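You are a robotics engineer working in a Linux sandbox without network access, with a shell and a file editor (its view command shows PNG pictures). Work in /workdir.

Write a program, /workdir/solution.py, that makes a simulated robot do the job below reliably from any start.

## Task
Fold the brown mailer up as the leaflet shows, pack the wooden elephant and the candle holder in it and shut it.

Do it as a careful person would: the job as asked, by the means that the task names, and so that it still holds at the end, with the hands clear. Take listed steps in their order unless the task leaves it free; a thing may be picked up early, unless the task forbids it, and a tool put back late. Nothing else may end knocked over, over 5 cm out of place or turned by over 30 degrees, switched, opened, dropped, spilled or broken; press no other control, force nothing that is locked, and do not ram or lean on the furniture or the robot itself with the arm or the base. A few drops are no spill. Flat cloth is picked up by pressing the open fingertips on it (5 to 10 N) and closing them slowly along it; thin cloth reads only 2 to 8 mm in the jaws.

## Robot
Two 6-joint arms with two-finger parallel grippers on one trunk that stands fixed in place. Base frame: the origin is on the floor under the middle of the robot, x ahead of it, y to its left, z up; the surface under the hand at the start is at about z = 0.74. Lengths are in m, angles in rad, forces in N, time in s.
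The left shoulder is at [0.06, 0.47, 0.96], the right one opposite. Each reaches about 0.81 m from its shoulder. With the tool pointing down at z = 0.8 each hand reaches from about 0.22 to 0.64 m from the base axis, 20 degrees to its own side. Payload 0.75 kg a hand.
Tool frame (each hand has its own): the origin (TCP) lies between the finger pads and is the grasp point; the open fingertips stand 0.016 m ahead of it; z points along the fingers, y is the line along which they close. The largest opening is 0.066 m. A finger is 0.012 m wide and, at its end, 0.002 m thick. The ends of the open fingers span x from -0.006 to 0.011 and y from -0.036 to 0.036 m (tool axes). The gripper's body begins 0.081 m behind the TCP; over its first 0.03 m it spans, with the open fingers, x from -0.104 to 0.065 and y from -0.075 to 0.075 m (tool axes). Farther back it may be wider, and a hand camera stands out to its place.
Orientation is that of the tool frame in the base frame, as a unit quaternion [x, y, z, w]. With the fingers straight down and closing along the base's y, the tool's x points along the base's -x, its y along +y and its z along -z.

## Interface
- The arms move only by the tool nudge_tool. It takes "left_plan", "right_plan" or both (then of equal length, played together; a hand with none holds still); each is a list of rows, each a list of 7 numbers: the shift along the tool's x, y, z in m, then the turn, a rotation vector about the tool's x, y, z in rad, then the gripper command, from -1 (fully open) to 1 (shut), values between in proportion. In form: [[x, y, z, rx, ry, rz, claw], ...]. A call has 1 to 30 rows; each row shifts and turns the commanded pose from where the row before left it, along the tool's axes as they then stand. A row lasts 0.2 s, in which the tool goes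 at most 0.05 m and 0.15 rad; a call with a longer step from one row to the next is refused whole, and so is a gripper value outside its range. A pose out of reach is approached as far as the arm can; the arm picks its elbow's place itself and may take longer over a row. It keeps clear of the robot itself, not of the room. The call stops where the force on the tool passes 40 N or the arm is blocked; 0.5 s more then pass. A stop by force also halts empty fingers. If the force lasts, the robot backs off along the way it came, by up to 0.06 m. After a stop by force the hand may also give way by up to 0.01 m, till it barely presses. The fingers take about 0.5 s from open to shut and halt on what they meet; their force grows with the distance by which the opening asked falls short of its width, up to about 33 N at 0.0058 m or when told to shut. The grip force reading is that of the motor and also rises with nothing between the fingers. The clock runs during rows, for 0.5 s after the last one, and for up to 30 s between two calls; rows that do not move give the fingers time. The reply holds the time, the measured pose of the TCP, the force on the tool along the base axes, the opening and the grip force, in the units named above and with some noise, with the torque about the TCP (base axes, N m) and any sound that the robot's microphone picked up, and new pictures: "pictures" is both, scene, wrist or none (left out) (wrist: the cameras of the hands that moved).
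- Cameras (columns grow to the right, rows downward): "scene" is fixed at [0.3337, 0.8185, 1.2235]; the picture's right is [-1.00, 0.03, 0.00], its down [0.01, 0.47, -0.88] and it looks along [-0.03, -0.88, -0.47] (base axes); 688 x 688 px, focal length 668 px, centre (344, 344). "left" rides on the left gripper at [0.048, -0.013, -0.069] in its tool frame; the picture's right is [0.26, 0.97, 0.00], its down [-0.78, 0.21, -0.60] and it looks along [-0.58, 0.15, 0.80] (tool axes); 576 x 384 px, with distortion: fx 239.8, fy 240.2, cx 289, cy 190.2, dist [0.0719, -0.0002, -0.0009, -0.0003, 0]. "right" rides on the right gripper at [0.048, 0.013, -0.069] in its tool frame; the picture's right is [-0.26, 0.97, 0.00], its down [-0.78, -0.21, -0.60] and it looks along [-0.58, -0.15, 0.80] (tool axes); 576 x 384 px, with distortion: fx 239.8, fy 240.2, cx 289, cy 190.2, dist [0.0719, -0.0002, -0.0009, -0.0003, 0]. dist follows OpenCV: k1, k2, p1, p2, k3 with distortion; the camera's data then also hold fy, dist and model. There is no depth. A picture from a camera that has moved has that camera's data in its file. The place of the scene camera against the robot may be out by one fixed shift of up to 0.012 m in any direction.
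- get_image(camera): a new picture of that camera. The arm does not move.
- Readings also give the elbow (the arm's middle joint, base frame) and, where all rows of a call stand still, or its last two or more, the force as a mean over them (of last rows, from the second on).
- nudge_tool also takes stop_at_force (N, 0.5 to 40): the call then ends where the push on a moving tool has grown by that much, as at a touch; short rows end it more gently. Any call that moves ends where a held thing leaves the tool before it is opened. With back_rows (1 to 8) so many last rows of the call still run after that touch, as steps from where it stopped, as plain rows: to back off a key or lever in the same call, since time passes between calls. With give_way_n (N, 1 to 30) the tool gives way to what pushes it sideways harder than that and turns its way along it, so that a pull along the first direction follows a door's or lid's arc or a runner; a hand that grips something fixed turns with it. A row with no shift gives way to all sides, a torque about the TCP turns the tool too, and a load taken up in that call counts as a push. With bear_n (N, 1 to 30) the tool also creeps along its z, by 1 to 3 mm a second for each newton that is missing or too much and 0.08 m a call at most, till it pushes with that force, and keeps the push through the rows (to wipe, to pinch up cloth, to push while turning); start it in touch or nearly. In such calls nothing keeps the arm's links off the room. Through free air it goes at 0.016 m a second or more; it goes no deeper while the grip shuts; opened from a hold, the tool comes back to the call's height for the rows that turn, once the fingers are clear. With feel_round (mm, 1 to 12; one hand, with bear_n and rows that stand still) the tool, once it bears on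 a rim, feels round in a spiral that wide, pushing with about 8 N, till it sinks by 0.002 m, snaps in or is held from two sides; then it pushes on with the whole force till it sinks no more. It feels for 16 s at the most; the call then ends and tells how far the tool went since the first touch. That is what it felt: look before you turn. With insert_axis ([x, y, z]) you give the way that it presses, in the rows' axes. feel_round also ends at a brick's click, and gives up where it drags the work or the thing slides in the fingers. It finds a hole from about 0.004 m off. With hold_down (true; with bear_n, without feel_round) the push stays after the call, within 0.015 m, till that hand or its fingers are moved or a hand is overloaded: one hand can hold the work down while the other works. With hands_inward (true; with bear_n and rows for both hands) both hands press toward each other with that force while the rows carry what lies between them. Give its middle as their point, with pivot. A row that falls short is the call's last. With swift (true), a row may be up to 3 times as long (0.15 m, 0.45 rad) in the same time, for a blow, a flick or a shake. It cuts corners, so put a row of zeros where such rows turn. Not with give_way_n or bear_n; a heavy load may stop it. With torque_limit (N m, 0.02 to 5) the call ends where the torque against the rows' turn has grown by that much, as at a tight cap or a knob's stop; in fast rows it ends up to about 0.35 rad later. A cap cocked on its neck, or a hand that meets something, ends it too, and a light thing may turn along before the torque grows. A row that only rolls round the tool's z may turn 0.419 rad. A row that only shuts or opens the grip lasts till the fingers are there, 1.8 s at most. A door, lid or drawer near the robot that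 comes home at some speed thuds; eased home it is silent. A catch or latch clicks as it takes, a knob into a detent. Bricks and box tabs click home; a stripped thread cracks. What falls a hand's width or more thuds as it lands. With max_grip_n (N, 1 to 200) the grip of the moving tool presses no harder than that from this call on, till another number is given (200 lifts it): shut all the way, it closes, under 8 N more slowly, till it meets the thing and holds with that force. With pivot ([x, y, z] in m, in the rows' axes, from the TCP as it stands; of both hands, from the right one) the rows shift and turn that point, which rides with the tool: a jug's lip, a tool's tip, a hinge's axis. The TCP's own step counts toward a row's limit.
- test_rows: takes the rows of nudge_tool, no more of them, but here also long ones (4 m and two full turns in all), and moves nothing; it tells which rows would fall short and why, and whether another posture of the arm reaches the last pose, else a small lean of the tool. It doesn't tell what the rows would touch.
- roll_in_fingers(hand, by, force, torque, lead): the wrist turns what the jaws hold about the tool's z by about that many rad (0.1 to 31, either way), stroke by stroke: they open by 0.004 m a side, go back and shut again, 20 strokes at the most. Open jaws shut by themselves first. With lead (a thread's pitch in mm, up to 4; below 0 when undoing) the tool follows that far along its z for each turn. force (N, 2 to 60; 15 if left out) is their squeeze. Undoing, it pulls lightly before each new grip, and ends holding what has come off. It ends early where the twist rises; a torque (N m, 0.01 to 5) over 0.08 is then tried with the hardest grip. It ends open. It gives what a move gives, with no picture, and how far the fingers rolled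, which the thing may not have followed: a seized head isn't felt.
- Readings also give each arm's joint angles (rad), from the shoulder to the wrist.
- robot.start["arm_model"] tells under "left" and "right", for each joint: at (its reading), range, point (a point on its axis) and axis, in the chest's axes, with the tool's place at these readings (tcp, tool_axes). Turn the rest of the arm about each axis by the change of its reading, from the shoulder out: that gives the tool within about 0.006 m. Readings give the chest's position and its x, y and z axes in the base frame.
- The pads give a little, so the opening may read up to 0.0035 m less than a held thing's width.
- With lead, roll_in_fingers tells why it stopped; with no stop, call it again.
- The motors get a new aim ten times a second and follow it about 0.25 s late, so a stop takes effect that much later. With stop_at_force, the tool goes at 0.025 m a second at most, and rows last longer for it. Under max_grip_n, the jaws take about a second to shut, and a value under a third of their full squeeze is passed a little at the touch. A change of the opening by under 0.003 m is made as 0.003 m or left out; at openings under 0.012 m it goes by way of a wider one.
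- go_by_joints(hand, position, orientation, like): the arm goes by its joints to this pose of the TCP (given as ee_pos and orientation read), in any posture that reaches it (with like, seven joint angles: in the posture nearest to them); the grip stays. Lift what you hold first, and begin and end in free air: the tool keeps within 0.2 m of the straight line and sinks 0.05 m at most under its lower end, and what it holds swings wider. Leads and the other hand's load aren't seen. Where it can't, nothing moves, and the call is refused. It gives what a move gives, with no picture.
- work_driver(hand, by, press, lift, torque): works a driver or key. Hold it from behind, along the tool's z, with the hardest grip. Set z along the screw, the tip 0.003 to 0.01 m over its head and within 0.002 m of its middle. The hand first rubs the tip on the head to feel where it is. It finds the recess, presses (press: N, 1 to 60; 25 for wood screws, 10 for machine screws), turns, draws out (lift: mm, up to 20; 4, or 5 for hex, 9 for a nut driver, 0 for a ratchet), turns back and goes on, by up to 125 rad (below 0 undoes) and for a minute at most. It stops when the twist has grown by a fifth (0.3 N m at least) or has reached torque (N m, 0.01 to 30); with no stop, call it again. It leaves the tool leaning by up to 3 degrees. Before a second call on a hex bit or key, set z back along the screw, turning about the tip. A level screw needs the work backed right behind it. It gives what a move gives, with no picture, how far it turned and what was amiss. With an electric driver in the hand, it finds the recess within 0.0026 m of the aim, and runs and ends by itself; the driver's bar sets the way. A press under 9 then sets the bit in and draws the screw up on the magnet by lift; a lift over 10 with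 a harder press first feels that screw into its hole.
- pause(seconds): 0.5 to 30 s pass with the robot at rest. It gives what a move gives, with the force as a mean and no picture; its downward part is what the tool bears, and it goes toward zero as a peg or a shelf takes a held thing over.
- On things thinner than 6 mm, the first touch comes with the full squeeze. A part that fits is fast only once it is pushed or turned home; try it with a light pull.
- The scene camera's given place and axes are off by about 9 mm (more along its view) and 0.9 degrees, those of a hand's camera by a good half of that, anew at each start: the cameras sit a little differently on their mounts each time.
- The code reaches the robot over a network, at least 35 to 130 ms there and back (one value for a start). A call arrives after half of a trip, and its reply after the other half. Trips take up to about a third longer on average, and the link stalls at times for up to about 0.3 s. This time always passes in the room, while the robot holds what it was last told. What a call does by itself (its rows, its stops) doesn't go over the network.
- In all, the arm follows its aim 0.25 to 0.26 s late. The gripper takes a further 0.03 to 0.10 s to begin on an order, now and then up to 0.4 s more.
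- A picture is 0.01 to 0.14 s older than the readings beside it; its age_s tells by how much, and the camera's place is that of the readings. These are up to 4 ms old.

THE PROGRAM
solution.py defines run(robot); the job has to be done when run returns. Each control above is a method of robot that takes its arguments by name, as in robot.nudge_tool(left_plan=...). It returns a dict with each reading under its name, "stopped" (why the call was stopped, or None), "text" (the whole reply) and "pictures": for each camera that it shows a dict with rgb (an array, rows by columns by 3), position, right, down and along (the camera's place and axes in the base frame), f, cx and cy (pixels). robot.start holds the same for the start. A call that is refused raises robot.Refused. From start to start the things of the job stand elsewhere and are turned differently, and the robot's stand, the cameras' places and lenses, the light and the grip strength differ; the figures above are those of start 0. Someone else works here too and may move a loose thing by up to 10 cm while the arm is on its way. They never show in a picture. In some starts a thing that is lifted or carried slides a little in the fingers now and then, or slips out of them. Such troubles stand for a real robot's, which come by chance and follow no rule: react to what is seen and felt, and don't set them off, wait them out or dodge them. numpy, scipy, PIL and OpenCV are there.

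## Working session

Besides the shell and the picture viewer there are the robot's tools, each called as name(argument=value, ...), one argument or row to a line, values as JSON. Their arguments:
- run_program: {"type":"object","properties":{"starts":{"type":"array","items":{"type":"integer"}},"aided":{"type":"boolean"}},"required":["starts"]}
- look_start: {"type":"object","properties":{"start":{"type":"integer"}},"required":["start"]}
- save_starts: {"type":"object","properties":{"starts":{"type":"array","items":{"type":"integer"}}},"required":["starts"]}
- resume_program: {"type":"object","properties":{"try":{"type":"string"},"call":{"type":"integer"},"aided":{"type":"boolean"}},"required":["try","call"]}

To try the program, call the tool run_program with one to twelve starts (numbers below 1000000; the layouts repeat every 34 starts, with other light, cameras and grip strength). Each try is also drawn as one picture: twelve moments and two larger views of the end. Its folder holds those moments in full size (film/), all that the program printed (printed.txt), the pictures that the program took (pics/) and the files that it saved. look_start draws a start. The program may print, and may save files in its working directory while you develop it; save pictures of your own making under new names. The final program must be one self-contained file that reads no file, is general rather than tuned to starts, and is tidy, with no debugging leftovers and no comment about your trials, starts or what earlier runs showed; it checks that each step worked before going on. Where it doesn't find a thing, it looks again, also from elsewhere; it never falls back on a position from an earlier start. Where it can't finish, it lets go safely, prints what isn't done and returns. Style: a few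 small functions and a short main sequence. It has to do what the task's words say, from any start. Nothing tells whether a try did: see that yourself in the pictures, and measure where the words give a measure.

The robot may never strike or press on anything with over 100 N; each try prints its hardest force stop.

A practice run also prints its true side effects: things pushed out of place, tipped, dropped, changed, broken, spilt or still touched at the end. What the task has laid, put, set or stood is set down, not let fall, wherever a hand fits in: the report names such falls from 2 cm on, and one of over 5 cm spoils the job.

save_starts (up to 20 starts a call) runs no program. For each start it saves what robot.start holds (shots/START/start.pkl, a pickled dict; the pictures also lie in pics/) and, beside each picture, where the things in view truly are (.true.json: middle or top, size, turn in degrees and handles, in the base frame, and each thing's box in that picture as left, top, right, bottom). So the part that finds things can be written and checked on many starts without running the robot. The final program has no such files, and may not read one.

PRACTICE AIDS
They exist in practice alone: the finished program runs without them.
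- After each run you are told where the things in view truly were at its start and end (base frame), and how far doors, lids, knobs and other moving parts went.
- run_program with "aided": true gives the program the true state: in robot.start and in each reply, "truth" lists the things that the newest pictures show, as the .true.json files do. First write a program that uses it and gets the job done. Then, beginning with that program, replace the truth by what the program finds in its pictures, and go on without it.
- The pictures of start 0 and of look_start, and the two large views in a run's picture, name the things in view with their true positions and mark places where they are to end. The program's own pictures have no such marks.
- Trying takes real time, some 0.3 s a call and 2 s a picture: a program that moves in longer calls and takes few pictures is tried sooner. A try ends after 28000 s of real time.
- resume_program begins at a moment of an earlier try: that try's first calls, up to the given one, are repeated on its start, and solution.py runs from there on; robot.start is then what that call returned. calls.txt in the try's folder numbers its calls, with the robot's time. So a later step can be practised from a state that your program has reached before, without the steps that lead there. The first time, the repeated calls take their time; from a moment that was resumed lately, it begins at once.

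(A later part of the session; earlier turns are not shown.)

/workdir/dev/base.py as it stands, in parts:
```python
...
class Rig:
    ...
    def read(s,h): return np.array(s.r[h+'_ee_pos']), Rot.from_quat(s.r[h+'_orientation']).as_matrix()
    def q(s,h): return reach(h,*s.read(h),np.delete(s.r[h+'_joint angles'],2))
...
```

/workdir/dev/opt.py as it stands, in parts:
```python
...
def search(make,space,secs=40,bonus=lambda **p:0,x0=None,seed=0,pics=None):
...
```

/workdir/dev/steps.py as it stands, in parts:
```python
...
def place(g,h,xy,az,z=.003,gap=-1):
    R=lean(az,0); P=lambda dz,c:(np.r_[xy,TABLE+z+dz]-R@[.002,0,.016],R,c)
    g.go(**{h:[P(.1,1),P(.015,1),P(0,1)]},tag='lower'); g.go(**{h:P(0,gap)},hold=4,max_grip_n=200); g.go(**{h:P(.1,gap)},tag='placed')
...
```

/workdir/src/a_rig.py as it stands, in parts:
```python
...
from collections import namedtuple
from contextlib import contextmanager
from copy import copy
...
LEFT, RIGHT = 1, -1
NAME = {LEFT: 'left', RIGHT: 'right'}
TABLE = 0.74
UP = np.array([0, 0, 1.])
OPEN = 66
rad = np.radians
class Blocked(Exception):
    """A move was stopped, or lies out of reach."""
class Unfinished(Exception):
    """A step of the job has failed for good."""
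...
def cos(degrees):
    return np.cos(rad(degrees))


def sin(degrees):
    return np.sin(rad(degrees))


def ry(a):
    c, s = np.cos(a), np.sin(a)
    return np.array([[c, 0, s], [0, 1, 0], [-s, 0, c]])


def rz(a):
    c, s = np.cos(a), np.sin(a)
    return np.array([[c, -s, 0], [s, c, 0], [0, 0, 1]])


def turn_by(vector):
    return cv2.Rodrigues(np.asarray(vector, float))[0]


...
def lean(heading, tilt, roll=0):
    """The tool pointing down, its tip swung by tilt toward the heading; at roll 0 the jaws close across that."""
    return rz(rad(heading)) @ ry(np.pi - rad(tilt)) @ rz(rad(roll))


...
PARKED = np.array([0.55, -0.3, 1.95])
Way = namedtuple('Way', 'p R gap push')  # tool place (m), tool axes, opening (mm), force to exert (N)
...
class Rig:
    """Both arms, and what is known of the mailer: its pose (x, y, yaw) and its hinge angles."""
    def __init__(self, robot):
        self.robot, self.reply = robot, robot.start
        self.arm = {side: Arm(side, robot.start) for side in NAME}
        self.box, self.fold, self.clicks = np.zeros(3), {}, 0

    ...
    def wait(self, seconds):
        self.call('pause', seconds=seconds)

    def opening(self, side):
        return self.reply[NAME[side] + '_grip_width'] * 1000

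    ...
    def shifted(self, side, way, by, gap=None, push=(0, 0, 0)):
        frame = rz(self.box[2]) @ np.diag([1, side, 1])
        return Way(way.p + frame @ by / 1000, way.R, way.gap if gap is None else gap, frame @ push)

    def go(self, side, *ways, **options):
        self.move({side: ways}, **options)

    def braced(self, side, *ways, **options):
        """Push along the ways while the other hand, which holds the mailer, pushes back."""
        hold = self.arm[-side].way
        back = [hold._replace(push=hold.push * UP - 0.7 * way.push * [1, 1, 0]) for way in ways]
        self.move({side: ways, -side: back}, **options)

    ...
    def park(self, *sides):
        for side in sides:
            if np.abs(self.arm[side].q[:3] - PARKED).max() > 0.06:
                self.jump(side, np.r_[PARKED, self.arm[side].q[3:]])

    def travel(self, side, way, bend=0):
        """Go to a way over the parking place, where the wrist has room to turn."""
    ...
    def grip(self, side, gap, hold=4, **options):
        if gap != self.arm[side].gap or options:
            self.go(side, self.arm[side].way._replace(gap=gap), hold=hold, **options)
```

```bash
cd /workdir; cat > src/b_model.py <<'E'


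# ---------------------------------------------------------------- the mailer's shape

Panel = namedtuple('Panel', 'parent hinge out outline')  # a point of its hinge, and the direction away from that
FRONT, BACK, LID, TUCK = 'front wall', 'back wall', 'lid', 'tuck flap'
FRONT_EAR, BACK_EAR, OUTER, TOP, INNER, WING = 'front ear', 'back ear', 'outer wall', 'wall top', 'inner wall', 'lid wing'


def part(side, kind):
    return f'{NAME[side]} {kind}'


def cut_blank():
    """The panels of the flat blank, each after the one that it hangs on; outlines run clockwise."""
    def whole(half):
        return np.array(half + [(u, -v) for u, v in half[::-1]], float)

    panels = {'floor': Panel(None, None, None, whole([(-59, 93.3), (59, 93.3)])),
              FRONT: Panel('floor', (-59, 0), (-1, 0), whole([(-111, 0), (-113, 7), (-120, 11), (-120, 90), (-59, 90)])),
              BACK: Panel('floor', (59, 0), (1, 0), whole([(59, 90), (120, 90)])),
              LID: Panel(BACK, (120, 0), (1, 0), whole([(120, 82), (234.6, 82)])),
              TUCK: Panel(LID, (234.6, 0), (1, 0), whole([(234.6, 77), (266, 77), (281.5, 72.5), (288, 62), (290, 52)]))}
    ear = [(62, 90), (62, 144), (101, 144), (116, 120), (118.5, 90)]
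    wing = [(122.5, 82), (122.5, 86), (128.5, 100), (141, 114), (156, 126), (170, 133), (210, 133), (228, 82)]
    for side in NAME:
        for kind, parent, outline in (
                (FRONT_EAR, FRONT, [(-u, v) for u, v in ear[::-1]]), (BACK_EAR, BACK, ear), (WING, LID, wing),
                (OUTER, 'floor', [(-60, 93.3), (-60, 154.3), (60, 154.3), (60, 93.3)]),
                (TOP, part(side, OUTER), [(-58, 154.3), (-58, 161.1), (58, 161.1), (58, 154.3)]),
                (INNER, part(side, TOP), [(-57, 161.1), (-53, 220.5), (53, 220.5), (57, 161.1)])):
            outline = np.array(outline[::side], float) * [1, side]
            panels[part(side, kind)] = Panel(parent, (0, outline[0, 1]), (0, side), outline)
    return panels


PANELS = cut_blank()


def folded(fold):
    """For each panel, the turn and shift that take it from the flat blank's middle plane to its place."""
    places = {'floor': (np.eye(3), 1.5 * UP)}
    for name, panel in list(PANELS.items())[1:]:
        R, t = places[panel.parent]
        hinge = np.array([*panel.hinge, 0.])
        Q = turn_by(np.array([panel.out[1], -panel.out[0], 0]) * rad(fold.get(name, 0)))
        places[name] = R @ Q, t + R @ (hinge - Q @ hinge)
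    return places


def on_panel(fold, name, point):
    R, t = folded(fold)[name]
    return R @ point + t
E
cat > src/d_steps.py <<'E'


# ---------------------------------------------------------------- holding the mailer

def down(force):
    return 0, 0, -force


@contextmanager
def pinned(g, side, u, v, R, force, gap=0, slant=0):
    """Keep the card pressed to the table with the finger tips, which come in at a slant if need be."""
    def way(w, force=0):
        return g.way(side, (u, v + slant * max(0, w - 8) / 77, 3 + w), R, gap, push=down(force))

    g.travel(side, way(85))
    g.go(side, way(50), way(20), way(8), way(0), way(0, force), way(0, force))
    yield
    g.go(side, way(0), way(8), way(30), way(85))
    g.park(side)


def slide(g, x, u, v, tilt):
    """Drag the blank, under both hands, until it lies square at x before the robot."""
    def ways(w, force=0, pull=0):
        both = {s: g.way(s, (u, v, w), lean(-90, tilt), push=down(force)) for s in NAME}
        return {s: way._replace(push=way.push + pull) for s, way in both.items()}

    def move(steps):
        g.move({s: [step[s] for step in steps] for s in NAME})

    for side, way in ways(90).items():
        g.travel(side, way)
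    move([ways(20), ways(8), ways(3), ways(3, 10), ways(3, 10)])
    start, run, steps = g.box, np.array([x, 0, 0]) - g.box, []
    pull = np.r_[run[:2], 0] * 4 / max(0.02, np.linalg.norm(run[:2]))
    count = int(np.ceil(max(np.linalg.norm(run[:2]) / 0.008, abs(run[2]) / 0.05)))
    for t in np.arange(1, count + 1) / count:
        g.box = start + run * t
        steps.append(ways(3, 10, pull))
    move(steps)
    move([ways(3, 4), ways(3), ways(9), ways(90)])
    g.park(LEFT, RIGHT)


def hold_front(g, side, v=60, w=30, to=None):
    """Take the front wall in one hand, stand it upright and press it on the table; then look where that left it."""
    def way(w, gap=0, u=-59, force=0):
        return g.way(side, (u, v, w), lean(-90, 8, 180), gap, push=down(force))

    if g.holder == side:
        return
    let_go(g)
    upright = g.fold[FRONT] > 80
    gap, u = (26, -59) if upright else (OPEN, -59 - 32 / np.tan(rad(g.fold[FRONT])))
    g.travel(side, way(110, gap, u))
    g.go(side, way(70, gap, u), way(w, gap, u))
    g.go(side, way(w, 0, -60), step=5, hold=5)
    g.holder, g.fold[FRONT] = side, 90
    if not 1 < g.opening(side) < 8:
        raise Blocked('the front wall is not in the fingers')
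    if to is not None:
        g.box = np.array([to, 0, 0])
    g.go(side, way(w), way(w), way(w, force=10), step=10)
    look(g)


def let_go(g):
    side = g.holder
    if side:
        held, latched = g.arm[side].way, g.latched > 0
        gap, back = (23, 0) if latched else (OPEN, -13)
        ways = [((0, 0, 0), 0), ((back / 2, 0, 0), min(gap, 33)), ((back, 0, 0), gap), ((back, 0, 0), gap),
                ((back, 0, 0), gap), ((back, 0, 50), gap), ((-25, 0, 90), gap)]
        g.go(side, *[g.shifted(side, held, by, gap) for by, gap in ways])
        g.park(side)
        g.holder = 0
        look(g, FRONT)


def withdraw(g):
    """Bring both hands out of whatever they are in, the working one first."""
    for side in sorted(NAME, key=lambda s: s == g.holder):
        if np.abs(g.arm[side].q[:3] - PARKED).max() > 0.06:
            way = g.arm[side].way._replace(push=np.zeros(3))
            opened = way._replace(gap=min(OPEN, max(way.gap, g.opening(side)) + 10))
            clear = opened._replace(p=way.p - 0.08 * way.R[:, 2])
            for ways in ((way, opened, opened, opened), (clear,), (clear._replace(p=clear.p + 0.04 * UP),)):
                with suppress(Blocked):
                    g.go(side, *ways, step=15, max_grip_n=200)
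            with suppress(Blocked):
                g.park(side)
    g.holder = 0


# ---------------------------------------------------------------- front and back walls

def prise(g, u, hinge, width, top, force):
    """Lift a flat flap on the left by its edge, with the pad of one finger, till it stays a little raised."""
    def way(r, w, push=(0, 0, 0)):
        return g.way(LEFT, (u, hinge + r, w), lean(-90, 8, -90), OPEN, 1, push)

    def arc(a):
        r = width - np.interp(a, [15, 50], [1, 3])
        along, across = np.array([0, cos(a), sin(a)]), np.array([0, -sin(a), cos(a)])
        return way(r * cos(a), r * sin(a), 1.5 * min(a / 25, 1) * across - force * np.interp(a, [20, 45], [1, 0.7]) * along)

    g.travel(LEFT, way(width + 15, 70))
    g.braced(LEFT, *[way(width + 10, w) for w in (20, 8, 0)], way(width + 6, -1, down(2)), way(width + 2, -1, down(2)),
             *[way(width - 1, -1, (0, -f, -3)) for f in (2, force / 2, force)])
    g.braced(LEFT, *map(arc, np.r_[np.arange(0, 24, 1.5), np.linspace(25, top, (top - 22) // 3)]))
    g.braced(LEFT, way(width + 12, width * sin(top)), way(width + 15, 80))
    g.park(LEFT)


def prise_wing(g):
    with pinned(g, RIGHT, 185, 50, lean(-90, 35), 15):
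        prise(g, 190, 82, 51, 45, 10)


def prise_ear(g):
    with pinned(g, RIGHT, -18, 16, lean(-99, 11, 82), 17, slant=20):
        prise(g, -88, 90, 54, 50, 7)


def under_lid(g, angle, v, tilt, lift=0, gap=OPEN):
    """The left hand astride the lid's edge, one finger behind it, with the back wall at that angle."""
    Q = ry(-rad(angle))
    return g.way(LEFT, [59, 0, 0] + Q @ [121, v, lift], Q @ lean(-90, tilt, -90), gap, 1)


def raise_back(g):
    """Slip a finger under the raised wing and the lid, and swing the back wall up by them."""
    def arc(v, *angles):
        return [under_lid(g, a, v, np.interp(a, [0, 10, 30, 50, 90], [60, 68, 88, 100, 110])) for a in angles]

    with pinned(g, RIGHT, -28, 40, lean(-180, 2), 17):
        g.travel(LEFT, under_lid(g, 0, 160, 60, 80), -1)
        entry = (160, 50), (150, 12), (148, 1), (135, 0), (120, 0), (105, 2)
        g.go(LEFT, *[under_lid(g, 0, v, 60, w) for v, w in entry], under_lid(g, 1, 92, 60, 1))
        g.go(LEFT, *arc(92, 3, 6, 10, 15, 20, 30, 40, 48, 35, 20, 12), *arc(70, 12, *range(20, 91, 10), 97))
        g.wait(5)
        g.go(LEFT, *arc(70, 85, 70, 55, 45), under_lid(g, 45, 210, 95))
        g.park(LEFT)


def crease_back(g):
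    """Bend the back wall far over, so that it springs back to upright."""
    def way(a, v=66, off=4):
        r, heading, tilt, roll = (np.interp(a, [45, 90, 150], x) for x in
                                  ((115, 95, 58), (-105, -128, -130), (80, 80, 45), (-22, 0, -35)))
        return g.way(LEFT, on_panel({BACK: a}, BACK, (59 + r, v, -off)), lean(heading, tilt, roll))

    start = g.fold[BACK]
    with pinned(g, RIGHT, -10, 155, lean(-90, 42), 18, OPEN):
        g.travel(LEFT, way(start, 190, 20), -1)
        g.go(LEFT, way(start, 66, 20), *map(way, np.arange(170, start, -10)[::-1]))
        g.wait(6)
        g.go(LEFT, *map(way, range(150, 74, -15)), way(75, 190))
        g.park(LEFT)


def raise_front(g):
    """Lift the front wall a little by its raised ear, then get a finger under it and swing it up."""
    def by_ear(a, v, w, gap=44):
        Q = ry(rad(a))
        return g.way(LEFT, [-59, 0, 1.5] + Q @ [-38, v, w], Q @ lean(-90, 47, -90) @ ry(rad(-0.3 * a)), gap, 1)

    def under(a, v=78, lift=0):
        R = lean(*(np.interp(a, [10, 60], x) for x in ((-90, -63), (57, 60), (-90, -71))))
        return g.way(LEFT, (-59 - 46 * cos(a) - 6 * sin(a), v, 1 + 46 * sin(a) + lift), R, OPEN, 1)

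    with pinned(g, RIGHT, -18, 16, lean(-99, 11, 82), 17, slant=20):
        g.travel(LEFT, by_ear(0, 170, 70), -1)
        if g.fold[FRONT] < 12:
            g.go(LEFT, by_ear(0, 165, 12), by_ear(0, 155, 1), by_ear(0, 125, 1), by_ear(0, 110, 5))
            g.go(LEFT, *[by_ear(0, 101, 9, gap) for gap in (44, 36, 28, 20, 12, 4, 0)], hold=3)
            g.go(LEFT, *[by_ear(a, 101, 9, 0) for a in range(4, 41, 4)])
            g.wait(2)
            g.go(LEFT, *[by_ear(a, 101, 9, 0) for a in (35, 28, 22)], by_ear(20, 103, 6, 20), by_ear(20, 150, 35, 30))
        g.go(LEFT, under(0, 165, 20), *[under(0, v, 2) for v in (150, 105, 90, 78)])
        g.go(LEFT, *map(under, (10, 18, *range(25, 106, 10))))
        g.wait(4)
        g.go(LEFT, *map(under, (90, 70, 55, 45)), under(45, 170, 30))
        g.park(LEFT)


# ---------------------------------------------------------------- ears and side walls

def fold_ear(g, side, wall):
    """Bend an ear far in with the shut fingers, so that it springs back to square."""
    hold_front(g, -side)
    if wall == BACK:
        kind, u, bend, top, sweep, give = BACK_EAR, 87, -1, 165, (-45, 158), 15
        stance = (-112, -60), (45, 55), (150, 91)
    else:
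        kind, u, bend, top, sweep, give = FRONT_EAR, -81, 1, 145, (-18, 158), 0
        stance = (-68, -103), (50, 51), (-27, -119)
    ear = part(LEFT, kind)

    def way(a, r=38):
        fold = {wall: g.fold[wall] - np.interp(a, [95, 150], [0, give]), ear: a}
        return g.way(side, on_panel(fold, ear, (u, 90 + r, -4)), lean(*(np.interp(a, sweep, x) for x in stance)))

    start = min(0, g.fold[part(side, kind)]) - 19
    g.travel(side, g.shifted(side, way(start, 80), (0, 0, 60)), bend)
    g.go(side, way(start, 50), way(start), *map(way, np.r_[0:101:10, np.linspace(110, top, 5)]))
    g.wait(5)
    g.go(side, *map(way, (140, 120, 100, 85, 70)), g.shifted(side, way(70), (0, 70, 60)))
    g.park(side)


def square_back(g):
    """Push the back wall upright again, and pinch the raised wing flat."""
    def way(a, v=72, lift=0, gap=OPEN):
        return under_lid(g, a, v, np.interp(a, [50, 90], [90, 112]), lift, gap)

    hold_front(g, RIGHT)
    start = g.fold[BACK]
    g.travel(LEFT, way(start, 190, -10), -1)
    g.go(LEFT, way(start, 72, -10), *map(way, np.linspace(start + 5, 96, 3)))
    g.go(LEFT, *[way(96, 86, -2, gap) for gap in (66, 50, 35, 20, 8, 0)], hold=8)
    g.go(LEFT, way(92, 86, -2, 20), way(88, 86, -2, 50), way(84, 86, -6), way(84, 210, -30))
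    g.park(LEFT)


def beside(g, side, v, w, tilt, gap=OPEN, swing=0, u=-10, push=(0, 0, 0)):
    """The outer finger's tip at (v, w), the jaws across the side wall and swung aside from the lid."""
    return g.way(side, (u, v, w), lean(-90, tilt, -90) @ ry(-rad(swing)), gap, 1, push)


def raise_side(g, side):
    """Lift the mailer to get a finger under the side strip, swing that up, and crease it at the wall's top."""
    def up(a):
        return beside(g, side, 93.3 + 102 * cos(a) + 2 * sin(a), 1 + 102 * sin(a), np.interp(a, [0, 50], [57, 70]))

    def over(a):
        return beside(g, side, 94 - 38 * sin(a), 66 + 38 * cos(a), np.interp(a, [0, 115], [70, 40]),
                      swing=np.interp(a, [40, 110], [0, 20]))

    hold_front(g, -side)
    held = g.arm[-side].way
    g.travel(side, beside(g, side, 250, 60, 57))
    g.go(-side, g.shifted(-side, held, (0, 0, 22)))
    g.go(side, *[beside(g, side, v, w, 57) for v, w in ((245, 14), (235, 5), (215, 4), (195, 4))])
    g.go(-side, g.shifted(-side, held, (0, 0, 0)), held, step=8)
    g.go(side, *map(up, (4, 8, 12, 20, 30, 45, 60, 70, 80, 90)))
    g.go(side, *map(over, (30, 50, 70, 85, 100)), step=8)
    g.wait(4)
    g.go(side, *[beside(g, side, *at) for at in ((70, 100, 60), (120, 110, 65), (185, 80, 70), (215, 90, 70))])
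    g.park(side)


def roll_side(g, side):
    """Roll the inner wall over the ears between both fingers, pinch it home and draw its tabs into their slots."""
    def jaws(outer, inner, u=7, swing=28, push=(0, 0, 0)):
        dv, dw = np.subtract(inner, outer)
        return beside(g, side, *outer, np.degrees(np.arctan2(dw, -dv)), min(OPEN, np.hypot(dv, dw)), swing, u, push)

    def on_ridge(w, force=0):
        return g.way(side, (0, 90, w), lean(-90, 68, -90), push=down(force), tip=(2, 9.5, -3))

    roll = (((97, 40), (75, 96)), ((97, 40), (60, 90)), ((97, 38), (50, 72)), ((97, 30), (43, 52)),
            ((96, 18), (44, 32)), ((96, 11), (52, 18)), ((96, 8), (60, 10)))
    hold_front(g, -side)
    clicks = g.clicks
    g.travel(side, beside(g, side, 215, 90, 70))
    g.go(side, jaws((185, 40), (163, 96), -10, 0), jaws((160, 40), (138, 96), -10, 0))
    g.go(side, *[jaws(*tips, np.interp(i, [3, 6], [-10, 7]), np.interp(i, [1.4, 4.2], [0, 28]))
                 for i, tips in enumerate(roll)], step=10, turn=0.06)
    g.go(side, *[jaws((96, 10), (v, 10), push=(0, (v - 60) * 0.3, 0)) for v in (68, 74, 80)], step=5)
    pinch = jaws((95, 10), (84, 10))._replace(gap=0)
    g.go(side, pinch, hold=5)
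    g.go(side, pinch, hold=5, max_grip_n=7)
    g.go(side, *[g.shifted(side, pinch, (0, 0, -d), push=down(2 * d)) for d in (1, 2, 3, 4)], hold=3)
    g.go(side, pinch._replace(gap=23), hold=3, max_grip_n=200)
    g.go(side, g.shifted(side, pinch, (-35, 0, 72), 23), on_ridge(95), on_ridge(72))
    g.go(side, on_ridge(65, 5), on_ridge(65, 10), on_ridge(65, 15), hold=2)
    g.go(side, on_ridge(65), on_ridge(110))
    g.park(side)
    g.latched += g.clicks > clicks


# ---------------------------------------------------------------- the things to pack

def over_spot(spot, w, heading, gap):
    """The finger tips w over a place on the table, the jaws across the heading."""
    R = lean(heading, -10)
    return Way(np.r_[spot, TABLE + w / 1000] - R @ [0.002, 0, 0.016], R, gap, np.zeros(3))


def pick(g, thing):
    """Look at the thing from just above until it lies as last seen, and grip it; gives the hand, place and heading."""
    spot, axis = search(g, thing)
    side, heading = (LEFT if spot[1] > 0 else RIGHT), None
    for _ in range(5):
        aim = -40 * side if heading is None else heading
        heading = aim + ((axis - aim + 90) % 180 - 90 if thing.long else 0)
        hover = over_spot(spot, 90, heading, OPEN)
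        g.travel(side, hover) if aim == -40 * side and g.arm[side].way.p[2] > 0.9 else g.go(side, hover, hold=2)
        seen = spot_thing(g, thing, side)
        if seen is None:
            raise Blocked(f'the {thing.name} is gone')
        moved, (spot, axis) = np.linalg.norm(seen[0] - spot), seen
        if moved < 0.004 and (not thing.long or abs(sin(axis - heading)) < 0.12):
            break
    g.go(side, over_spot(spot, 20, heading, OPEN), over_spot(spot, 4, heading, OPEN))
    g.grip(side, 0, hold=5, max_grip_n=15)
    if abs(g.opening(side) - thing.width) > 9:
        raise Blocked(f'the {thing.name} is not in the fingers')
    return side, spot, heading


def set_aside(g, thing):
    """Carry the thing, just off the table, out of the way of the folding."""
    side, spot, heading = pick(g, thing)
    aside = np.array([0.31, 0.45 * side])
    g.go(side, over_spot(spot, 12, heading, 0), over_spot(aside, 12, heading, 0), over_spot(aside, 4, heading, 0), step=15)
    g.grip(side, OPEN, max_grip_n=200)
    g.go(side, over_spot(aside, 90, heading, OPEN))
    g.park(side)


def pack(g, thing):
    def way(u, w, gap=0, v=thing.berth):
        return g.way(side, (u, v, w), lean(-180, -10), gap)

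    let_go(g)
    side, spot, heading = pick(g, thing)
    loose = g.opening(side) + 8
    g.go(side, over_spot(spot, 25, heading, 0))
    near = g.way(side, (-25, 200, 0), np.eye(3)).p[:2]
    turn = np.linspace(heading, np.degrees(g.box[2]) - 180 * side, 5)
    g.go(side, *[over_spot(spot + (near - spot) * t, w, a, 0)
                 for t, w, a in zip((0.3, 0.6, 0.85, 1), (25, 25, 50, 85), turn[1:])])
    if g.opening(side) < 20:
        raise Blocked(f'the {thing.name} has slipped out')
    g.go(side, way(-10, 85), way(-5, 70), way(0, 20), way(0, 7))
    g.grip(side, loose, max_grip_n=200)
    g.go(side, way(-8, 60, loose), way(-25, 120, loose))
    g.park(side)


# ---------------------------------------------------------------- the lid

def fold_wing(g, side):
    """Push a wing in, low down where the lid does not give, and nip it against the lid."""
    def jaws(u, v, gap, push=(0, 0, 0)):
        return g.way(side, (u, v, 95), lean(-90, 78), gap, -1, push)

    def arc(a):
        u, force = 59 - 28 * sin(a) + 2.5 * cos(a), np.interp(a, [0, 20, 80, 110], [0, 4, 3, 0])
        return jaws(u, 82 + 28 * cos(a) + 2.5 * sin(a), np.interp(a, [30, 70], [0, 1]) * max(0, 72 - u),
                    (-force * cos(a), -force * sin(a), 0))

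    hold_front(g, -side, 28, 20, 0.375)
    g.travel(side, jaws(78, 180, 0), -1)
    g.go(side, arc(-35), arc(0))
    g.braced(side, *map(arc, (10, 20, *range(30, 121, 15))), jaws(34, 54, 38), step=6)
    g.go(side, jaws(47, 54, 14), step=3, hold=3)
    g.wait(5)
    g.go(side, jaws(34, 56, 36), jaws(32, 90, 38), jaws(32, 160, 38))
    g.park(side)


def fold_tuck(g):
    """Pinch the tuck flap and bend it. It is left short of square, so that it will press on the front wall."""
    def way(a, gap=0, back=0):
        Q, t = folded({BACK: 90, LID: g.fold[LID], TUCK: a})[TUCK]
        along = -np.array([cos(55), sin(55), 0])
        R = np.column_stack([np.cross(-UP, along), -UP, along])
        return g.way(LEFT, Q @ ([248.6, 45, 0] - along * back) + t, Q @ R, gap)

    hold_front(g, RIGHT, 28, 20, 0.375)
    start = g.fold[TUCK]
    g.travel(LEFT, way(start, 43, 70), -1)
    g.go(LEFT, way(start, 43, 20), way(start, 43))
    g.grip(LEFT, 0)
    g.go(LEFT, *map(way, np.linspace(start, 115, 10)[1:]))
    g.wait(2)
    g.go(LEFT, way(105), way(90), way(70), way(66, 26), way(66, 26), way(66, 26, 70))
    g.park(LEFT)


def shut(g):
    """Bring the lid down with one finger while the other holds the tuck flap in, then press it home."""
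    def on_lid(lid, back, tilt, gap, force=0, shift=(0, 0, 0)):
        at = on_panel({BACK: 90, LID: lid}, LID, (234.6 - back, 15, -1.5)) + shift
        return g.way(LEFT, at, ry(-rad(tilt)) @ lean(-90, 30), gap, 1, down(force), (8.5, 0, 16))

    def astride(lid, tuck, back, ahead, force=5, spare=0, off=0):
        fold = {BACK: 90, LID: lid, TUCK: tuck}
        span = on_panel(fold, LID, (234.6 - back, 0, -1.5)) - on_panel(fold, TUCK, (234.6 + ahead, 0, -1.5))
        tilt, gap = np.degrees(np.arctan2(span[2], span[0])), np.linalg.norm(span)
        shift = span / gap * spare / 2 - ry(-rad(tilt)) @ lean(-90, 30)[:, 2] * off
        return on_lid(lid, back, tilt, min(OPEN, gap + spare), force, shift)

    let_go(g)
    start = g.fold[LID]
    path = [(15, 103, 32, 42), (30, 115, 42, 40), (45, 126, 44, 37), (55, 128, 44, 35, 4), (64, 127, 44, 35, 3)]
    first = (start, 90, np.interp(start, [0, 30], [24, 42]), 42)
    g.travel(LEFT, astride(*first, 0, 16, 65), 1)
    g.go(LEFT, astride(*first, 0, 16, 40), astride(*first, 3, 16), astride(*first, 3))
    g.go(LEFT, *[astride(*at) for at in path if at[0] > min(start, 50)], step=8)
    g.go(LEFT, on_lid(67, 44, 25, 58, 4), on_lid(70, 44, 15, OPEN, 4), step=8)
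    g.go(LEFT, on_lid(80, 44, 12, OPEN, 8), on_lid(90, 44, 10, OPEN, 10), step=8)
    g.wait(6)
    g.go(LEFT, on_lid(90, 44, 10, OPEN), on_lid(90, 44, 10, OPEN, shift=70 * UP))
    g.park(LEFT)
    g.wait(3)


# ---------------------------------------------------------------- the job

def ensure(g, what, done, action, *watched):
    """Do the action, and look at the hinges that it moves, until it has worked."""
    for _ in range(4):
        if done():
            return
        try:
            action()
        except Blocked as trouble:
            print(f'{what}: {trouble}')
            withdraw(g)
        look(g, *watched)
    if not done():
        raise Unfinished(what)


def ensure_fold(g, what, hinge, least, action, *watched):
    ensure(g, what, lambda: g.fold[hinge] >= least, action, hinge, *watched)


def ensure_place(g, x, spot):
    ensure(g, 'slide the blank into place', lambda: np.all(np.abs(g.box - [x, 0, 0]) < [0.009, 0.015, 0.06]),
           lambda: slide(g, x, *spot()))


def clear_table(g):
    for thing in THINGS:
        ensure(g, f'set the {thing.name} aside', lambda: abs(search(g, thing)[0][1]) > 0.4, lambda: set_aside(g, thing))


def raise_front_and_back(g):
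    def clear_of_platform():
        x, _, yaw = g.box
        return np.clip((1000 * (0.28 - x) + 110 * abs(np.sin(yaw))) / np.cos(yaw), -30, 105), 110, 12

    wing, ear = part(LEFT, WING), part(LEFT, FRONT_EAR)
    ensure_place(g, 0.255, clear_of_platform)
    ensure_fold(g, 'lift a wing', wing, 12, lambda: prise_wing(g))
    ensure_fold(g, 'raise the back wall', BACK, 35, lambda: raise_back(g), wing)
    ensure_place(g, 0.315, lambda: (25, 120, 12))
    ensure_fold(g, 'crease the back wall', BACK, 80, lambda: crease_back(g), part(LEFT, BACK_EAR), part(RIGHT, BACK_EAR))
    ensure_place(g, 0.38, lambda: (-5, 190, 35))
    ensure_fold(g, 'lift an ear', ear, 12, lambda: prise_ear(g))
    ensure_fold(g, 'raise the front wall', FRONT, 42, lambda: raise_front(g), ear)


def fold_ears(g):
    for side in RIGHT, LEFT:
        for wall, kind in (BACK, BACK_EAR), (FRONT, FRONT_EAR):
            ear = part(side, kind)
            ensure_fold(g, f'fold the {ear} in', ear, 80, lambda: fold_ear(g, side, wall), BACK)
    ensure_fold(g, 'stand the back wall upright', BACK, 84, lambda: square_back(g), part(LEFT, WING))


def fold_sides(g):
    for count, side in enumerate((LEFT, RIGHT), 1):
        outer, top, inner = (part(side, kind) for kind in (OUTER, TOP, INNER))
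        ensure_fold(g, f'raise the {outer}', outer, 35, lambda: raise_side(g, side), top)
        ensure(g, f'latch the {inner}', lambda: g.latched >= count, lambda: roll_side(g, side), outer, top, inner)


def pack_things(g):
    for thing in THINGS:
        ensure(g, f'pack the {thing.name}', lambda: is_packed(g, thing), lambda: pack(g, thing))


def close_lid(g):
    ensure_fold(g, 'fold the right wing', part(RIGHT, WING), 82, lambda: fold_wing(g, RIGHT))
    ensure_fold(g, 'fold the tuck flap', TUCK, 50, lambda: fold_tuck(g), LID)
    ensure_fold(g, 'fold the left wing', part(LEFT, WING), 82, lambda: fold_wing(g, LEFT))
    ensure_fold(g, 'shut the lid', LID, 84, lambda: shut(g), TUCK)


def run(robot):
    g = Rig(robot)
    try:
        for stage in survey, clear_table, raise_front_and_back, fold_ears, fold_sides, pack_things, close_lid:
            stage(g)
        print('The mailer is folded, packed and shut.')
    except (Unfinished, Blocked) as trouble:
        withdraw(g)
        print(f'Not done: {trouble}, and all that follows it.')
E
sed -i 's/from contextlib import contextmanager/from contextlib import contextmanager, suppress/; s/self.box, self.fold, self.clicks = np.zeros(3), {}, 0/self.box, self.fold = np.zeros(3), dict.fromkeys(list(PANELS)[1:], 0.)\n        self.holder = 0   # the side whose hand holds the front wall\n        self.clicks = 0   # clicks heard\n        self.latched = 0  # side walls that have clicked home/' src/a_rig.py
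python - <<'E'
import numpy as np
exec(open('/workdir/src/a_rig.py').read())
R=lean(-90,30);print(R, np.sign(-R[2,0]),np.sign(R[0,1]))
E
```

```text
[[-5.30287619e-17  1.00000000e+00  3.06161700e-17]
 [ 8.66025404e-01  6.12323400e-17 -5.00000000e-01]
 [-5.00000000e-01  0.00000000e+00 -8.66025404e-01]] 1.0 1.0
```

```bash
cd /workdir; cat dev/geo.py | head -20 | cut -c1-220; python - <<'E'
import json,glob,numpy as np,sys
sys.path.insert(0,'dev')
exec(open('src/a_rig.py').read())
acc={}
for i in range(40):
    T={}
    for f in glob.glob(f'shots/{i}/pics/*.true.json'):
        j=json.load(open(f)); j=j['things'] if isinstance(j,dict) and 'things' in j else j
        for t in j: T[t['name']]=t
    m=T['brown mailer'];c=np.array(m['centre']);R=rz(rad(m['yaw']+90))
    for k,t in T.items():
        if 'now' in t: acc.setdefault(k,[]).append((np.array(t['centre'])-c)@R*1000)
for k,v in acc.items(): print(k,len(v),np.mean(v,0).round(1))
print([t for t in T.values() if 'now' in t][0]);print(T['wooden elephant'],T['candle holder'],T.get('mailer leaflet'))
E
```

```text
import json,pickle,numpy as np,cv2,collections
np.set_printoptions(precision=4,suppress=True)
acc=collections.defaultdict(list)
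def truth(s):
    T={}
    for c in('scene','left','right'):
        for t in json.load(open(f'shots/{s}/pics/000_{c}.true.json'))['things']: T[t['name']]=t
    return T
def boxframe(T):
    c=np.array(T['brown mailer']['centre'][:2]);
    a=np.radians(T['brown mailer']['yaw']+90)
    if 'brown mailer left inner wall' in T and 'brown mailer right inner wall' in T:
        d=np.subtract(T['brown mailer left inner wall']['handles'][0],T['brown mailer right inner wall']['handles'][0]);a=np.arctan2(d[1],d[0])-np.pi/2
    return c,a
if __name__=='__main__':
  for s in range(40):
    T=truth(s);c,a=boxframe(T);R=np.array([[np.cos(a),np.sin(a)],[-np.sin(a),np.cos(a)]])
    for n,t in T.items():
        if 'pivot' in t:
            acc[n].append(np.r_[R@(np.array(t['pivot'][:2])-c),R@(np.array(t['centre'][:2])-c),R@(np.array(t.get('handles',[t['centre']])[0][:2])-c)])
brown mailer right outer wall 39 [-1.000e-01 -1.239e+02  0.000e+00]
brown mailer left outer wall 32 [  0.  123.9   0. ]
brown mailer right back ear 38 [  88.  -116.1    0. ]
brown mailer left wall top 34 [ -0.  157.9   0. ]
brown mailer left back ear 36 [ 88.4 116.    0. ]
brown mailer back wall 40 [89.7 -0.1  0. ]
brown mailer left inner wall 32 [ -0.  191.1   0. ]
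brown mailer right wall top 39 [-1.000e-01 -1.577e+02  0.000e+00]
brown mailer right front ear 27 [ -88.5 -115.9    0. ]
brown mailer front wall 22 [-89.4   0.2   0. ]
brown mailer right inner wall 33 [  -0.2 -191.2    0. ]
brown mailer left front ear 18 [-88.4 116.1   0. ]
brown mailer right lid wing 27 [ 178.3 -104.7    0. ]
brown mailer lid 24 [177.4  -0.2   0. ]
brown mailer tuck flap 11 [261.8  -0.3   0. ]
brown mailer left lid wing 28 [178.5 104.    0. ]
{'name': 'brown mailer right inner wall', 'centre': [0.325, -0.231, 0.741], 'handles': [[0.326, -0.254, 0.741]], 'moves': 'turns', 'axis': [-1.0, -0.05, 0.0], 'pivot': [0.323, -0.201, 0.741], 'now': 0.0, 'shut_open': [90.0, 0.0], 'box': [-31, -24, 18, -6]}
{'name': 'wooden elephant', 'centre': [0.385, 0.263, 0.748], 'size': [0.086, 0.052, 0.017], 'yaw': -159.0, 'tilt': 0, 'foot_top_z': [0.74, 0.757], 'box': [348, 72, 389, 134]} {'name': 'candle holder', 'centre': [0.342, -0.339, 0.75], 'size': [0.053, 0.053, 0.02], 'yaw': -90.0, 'tilt': 0, 'foot_top_z': [0.74, 0.76]} None
```

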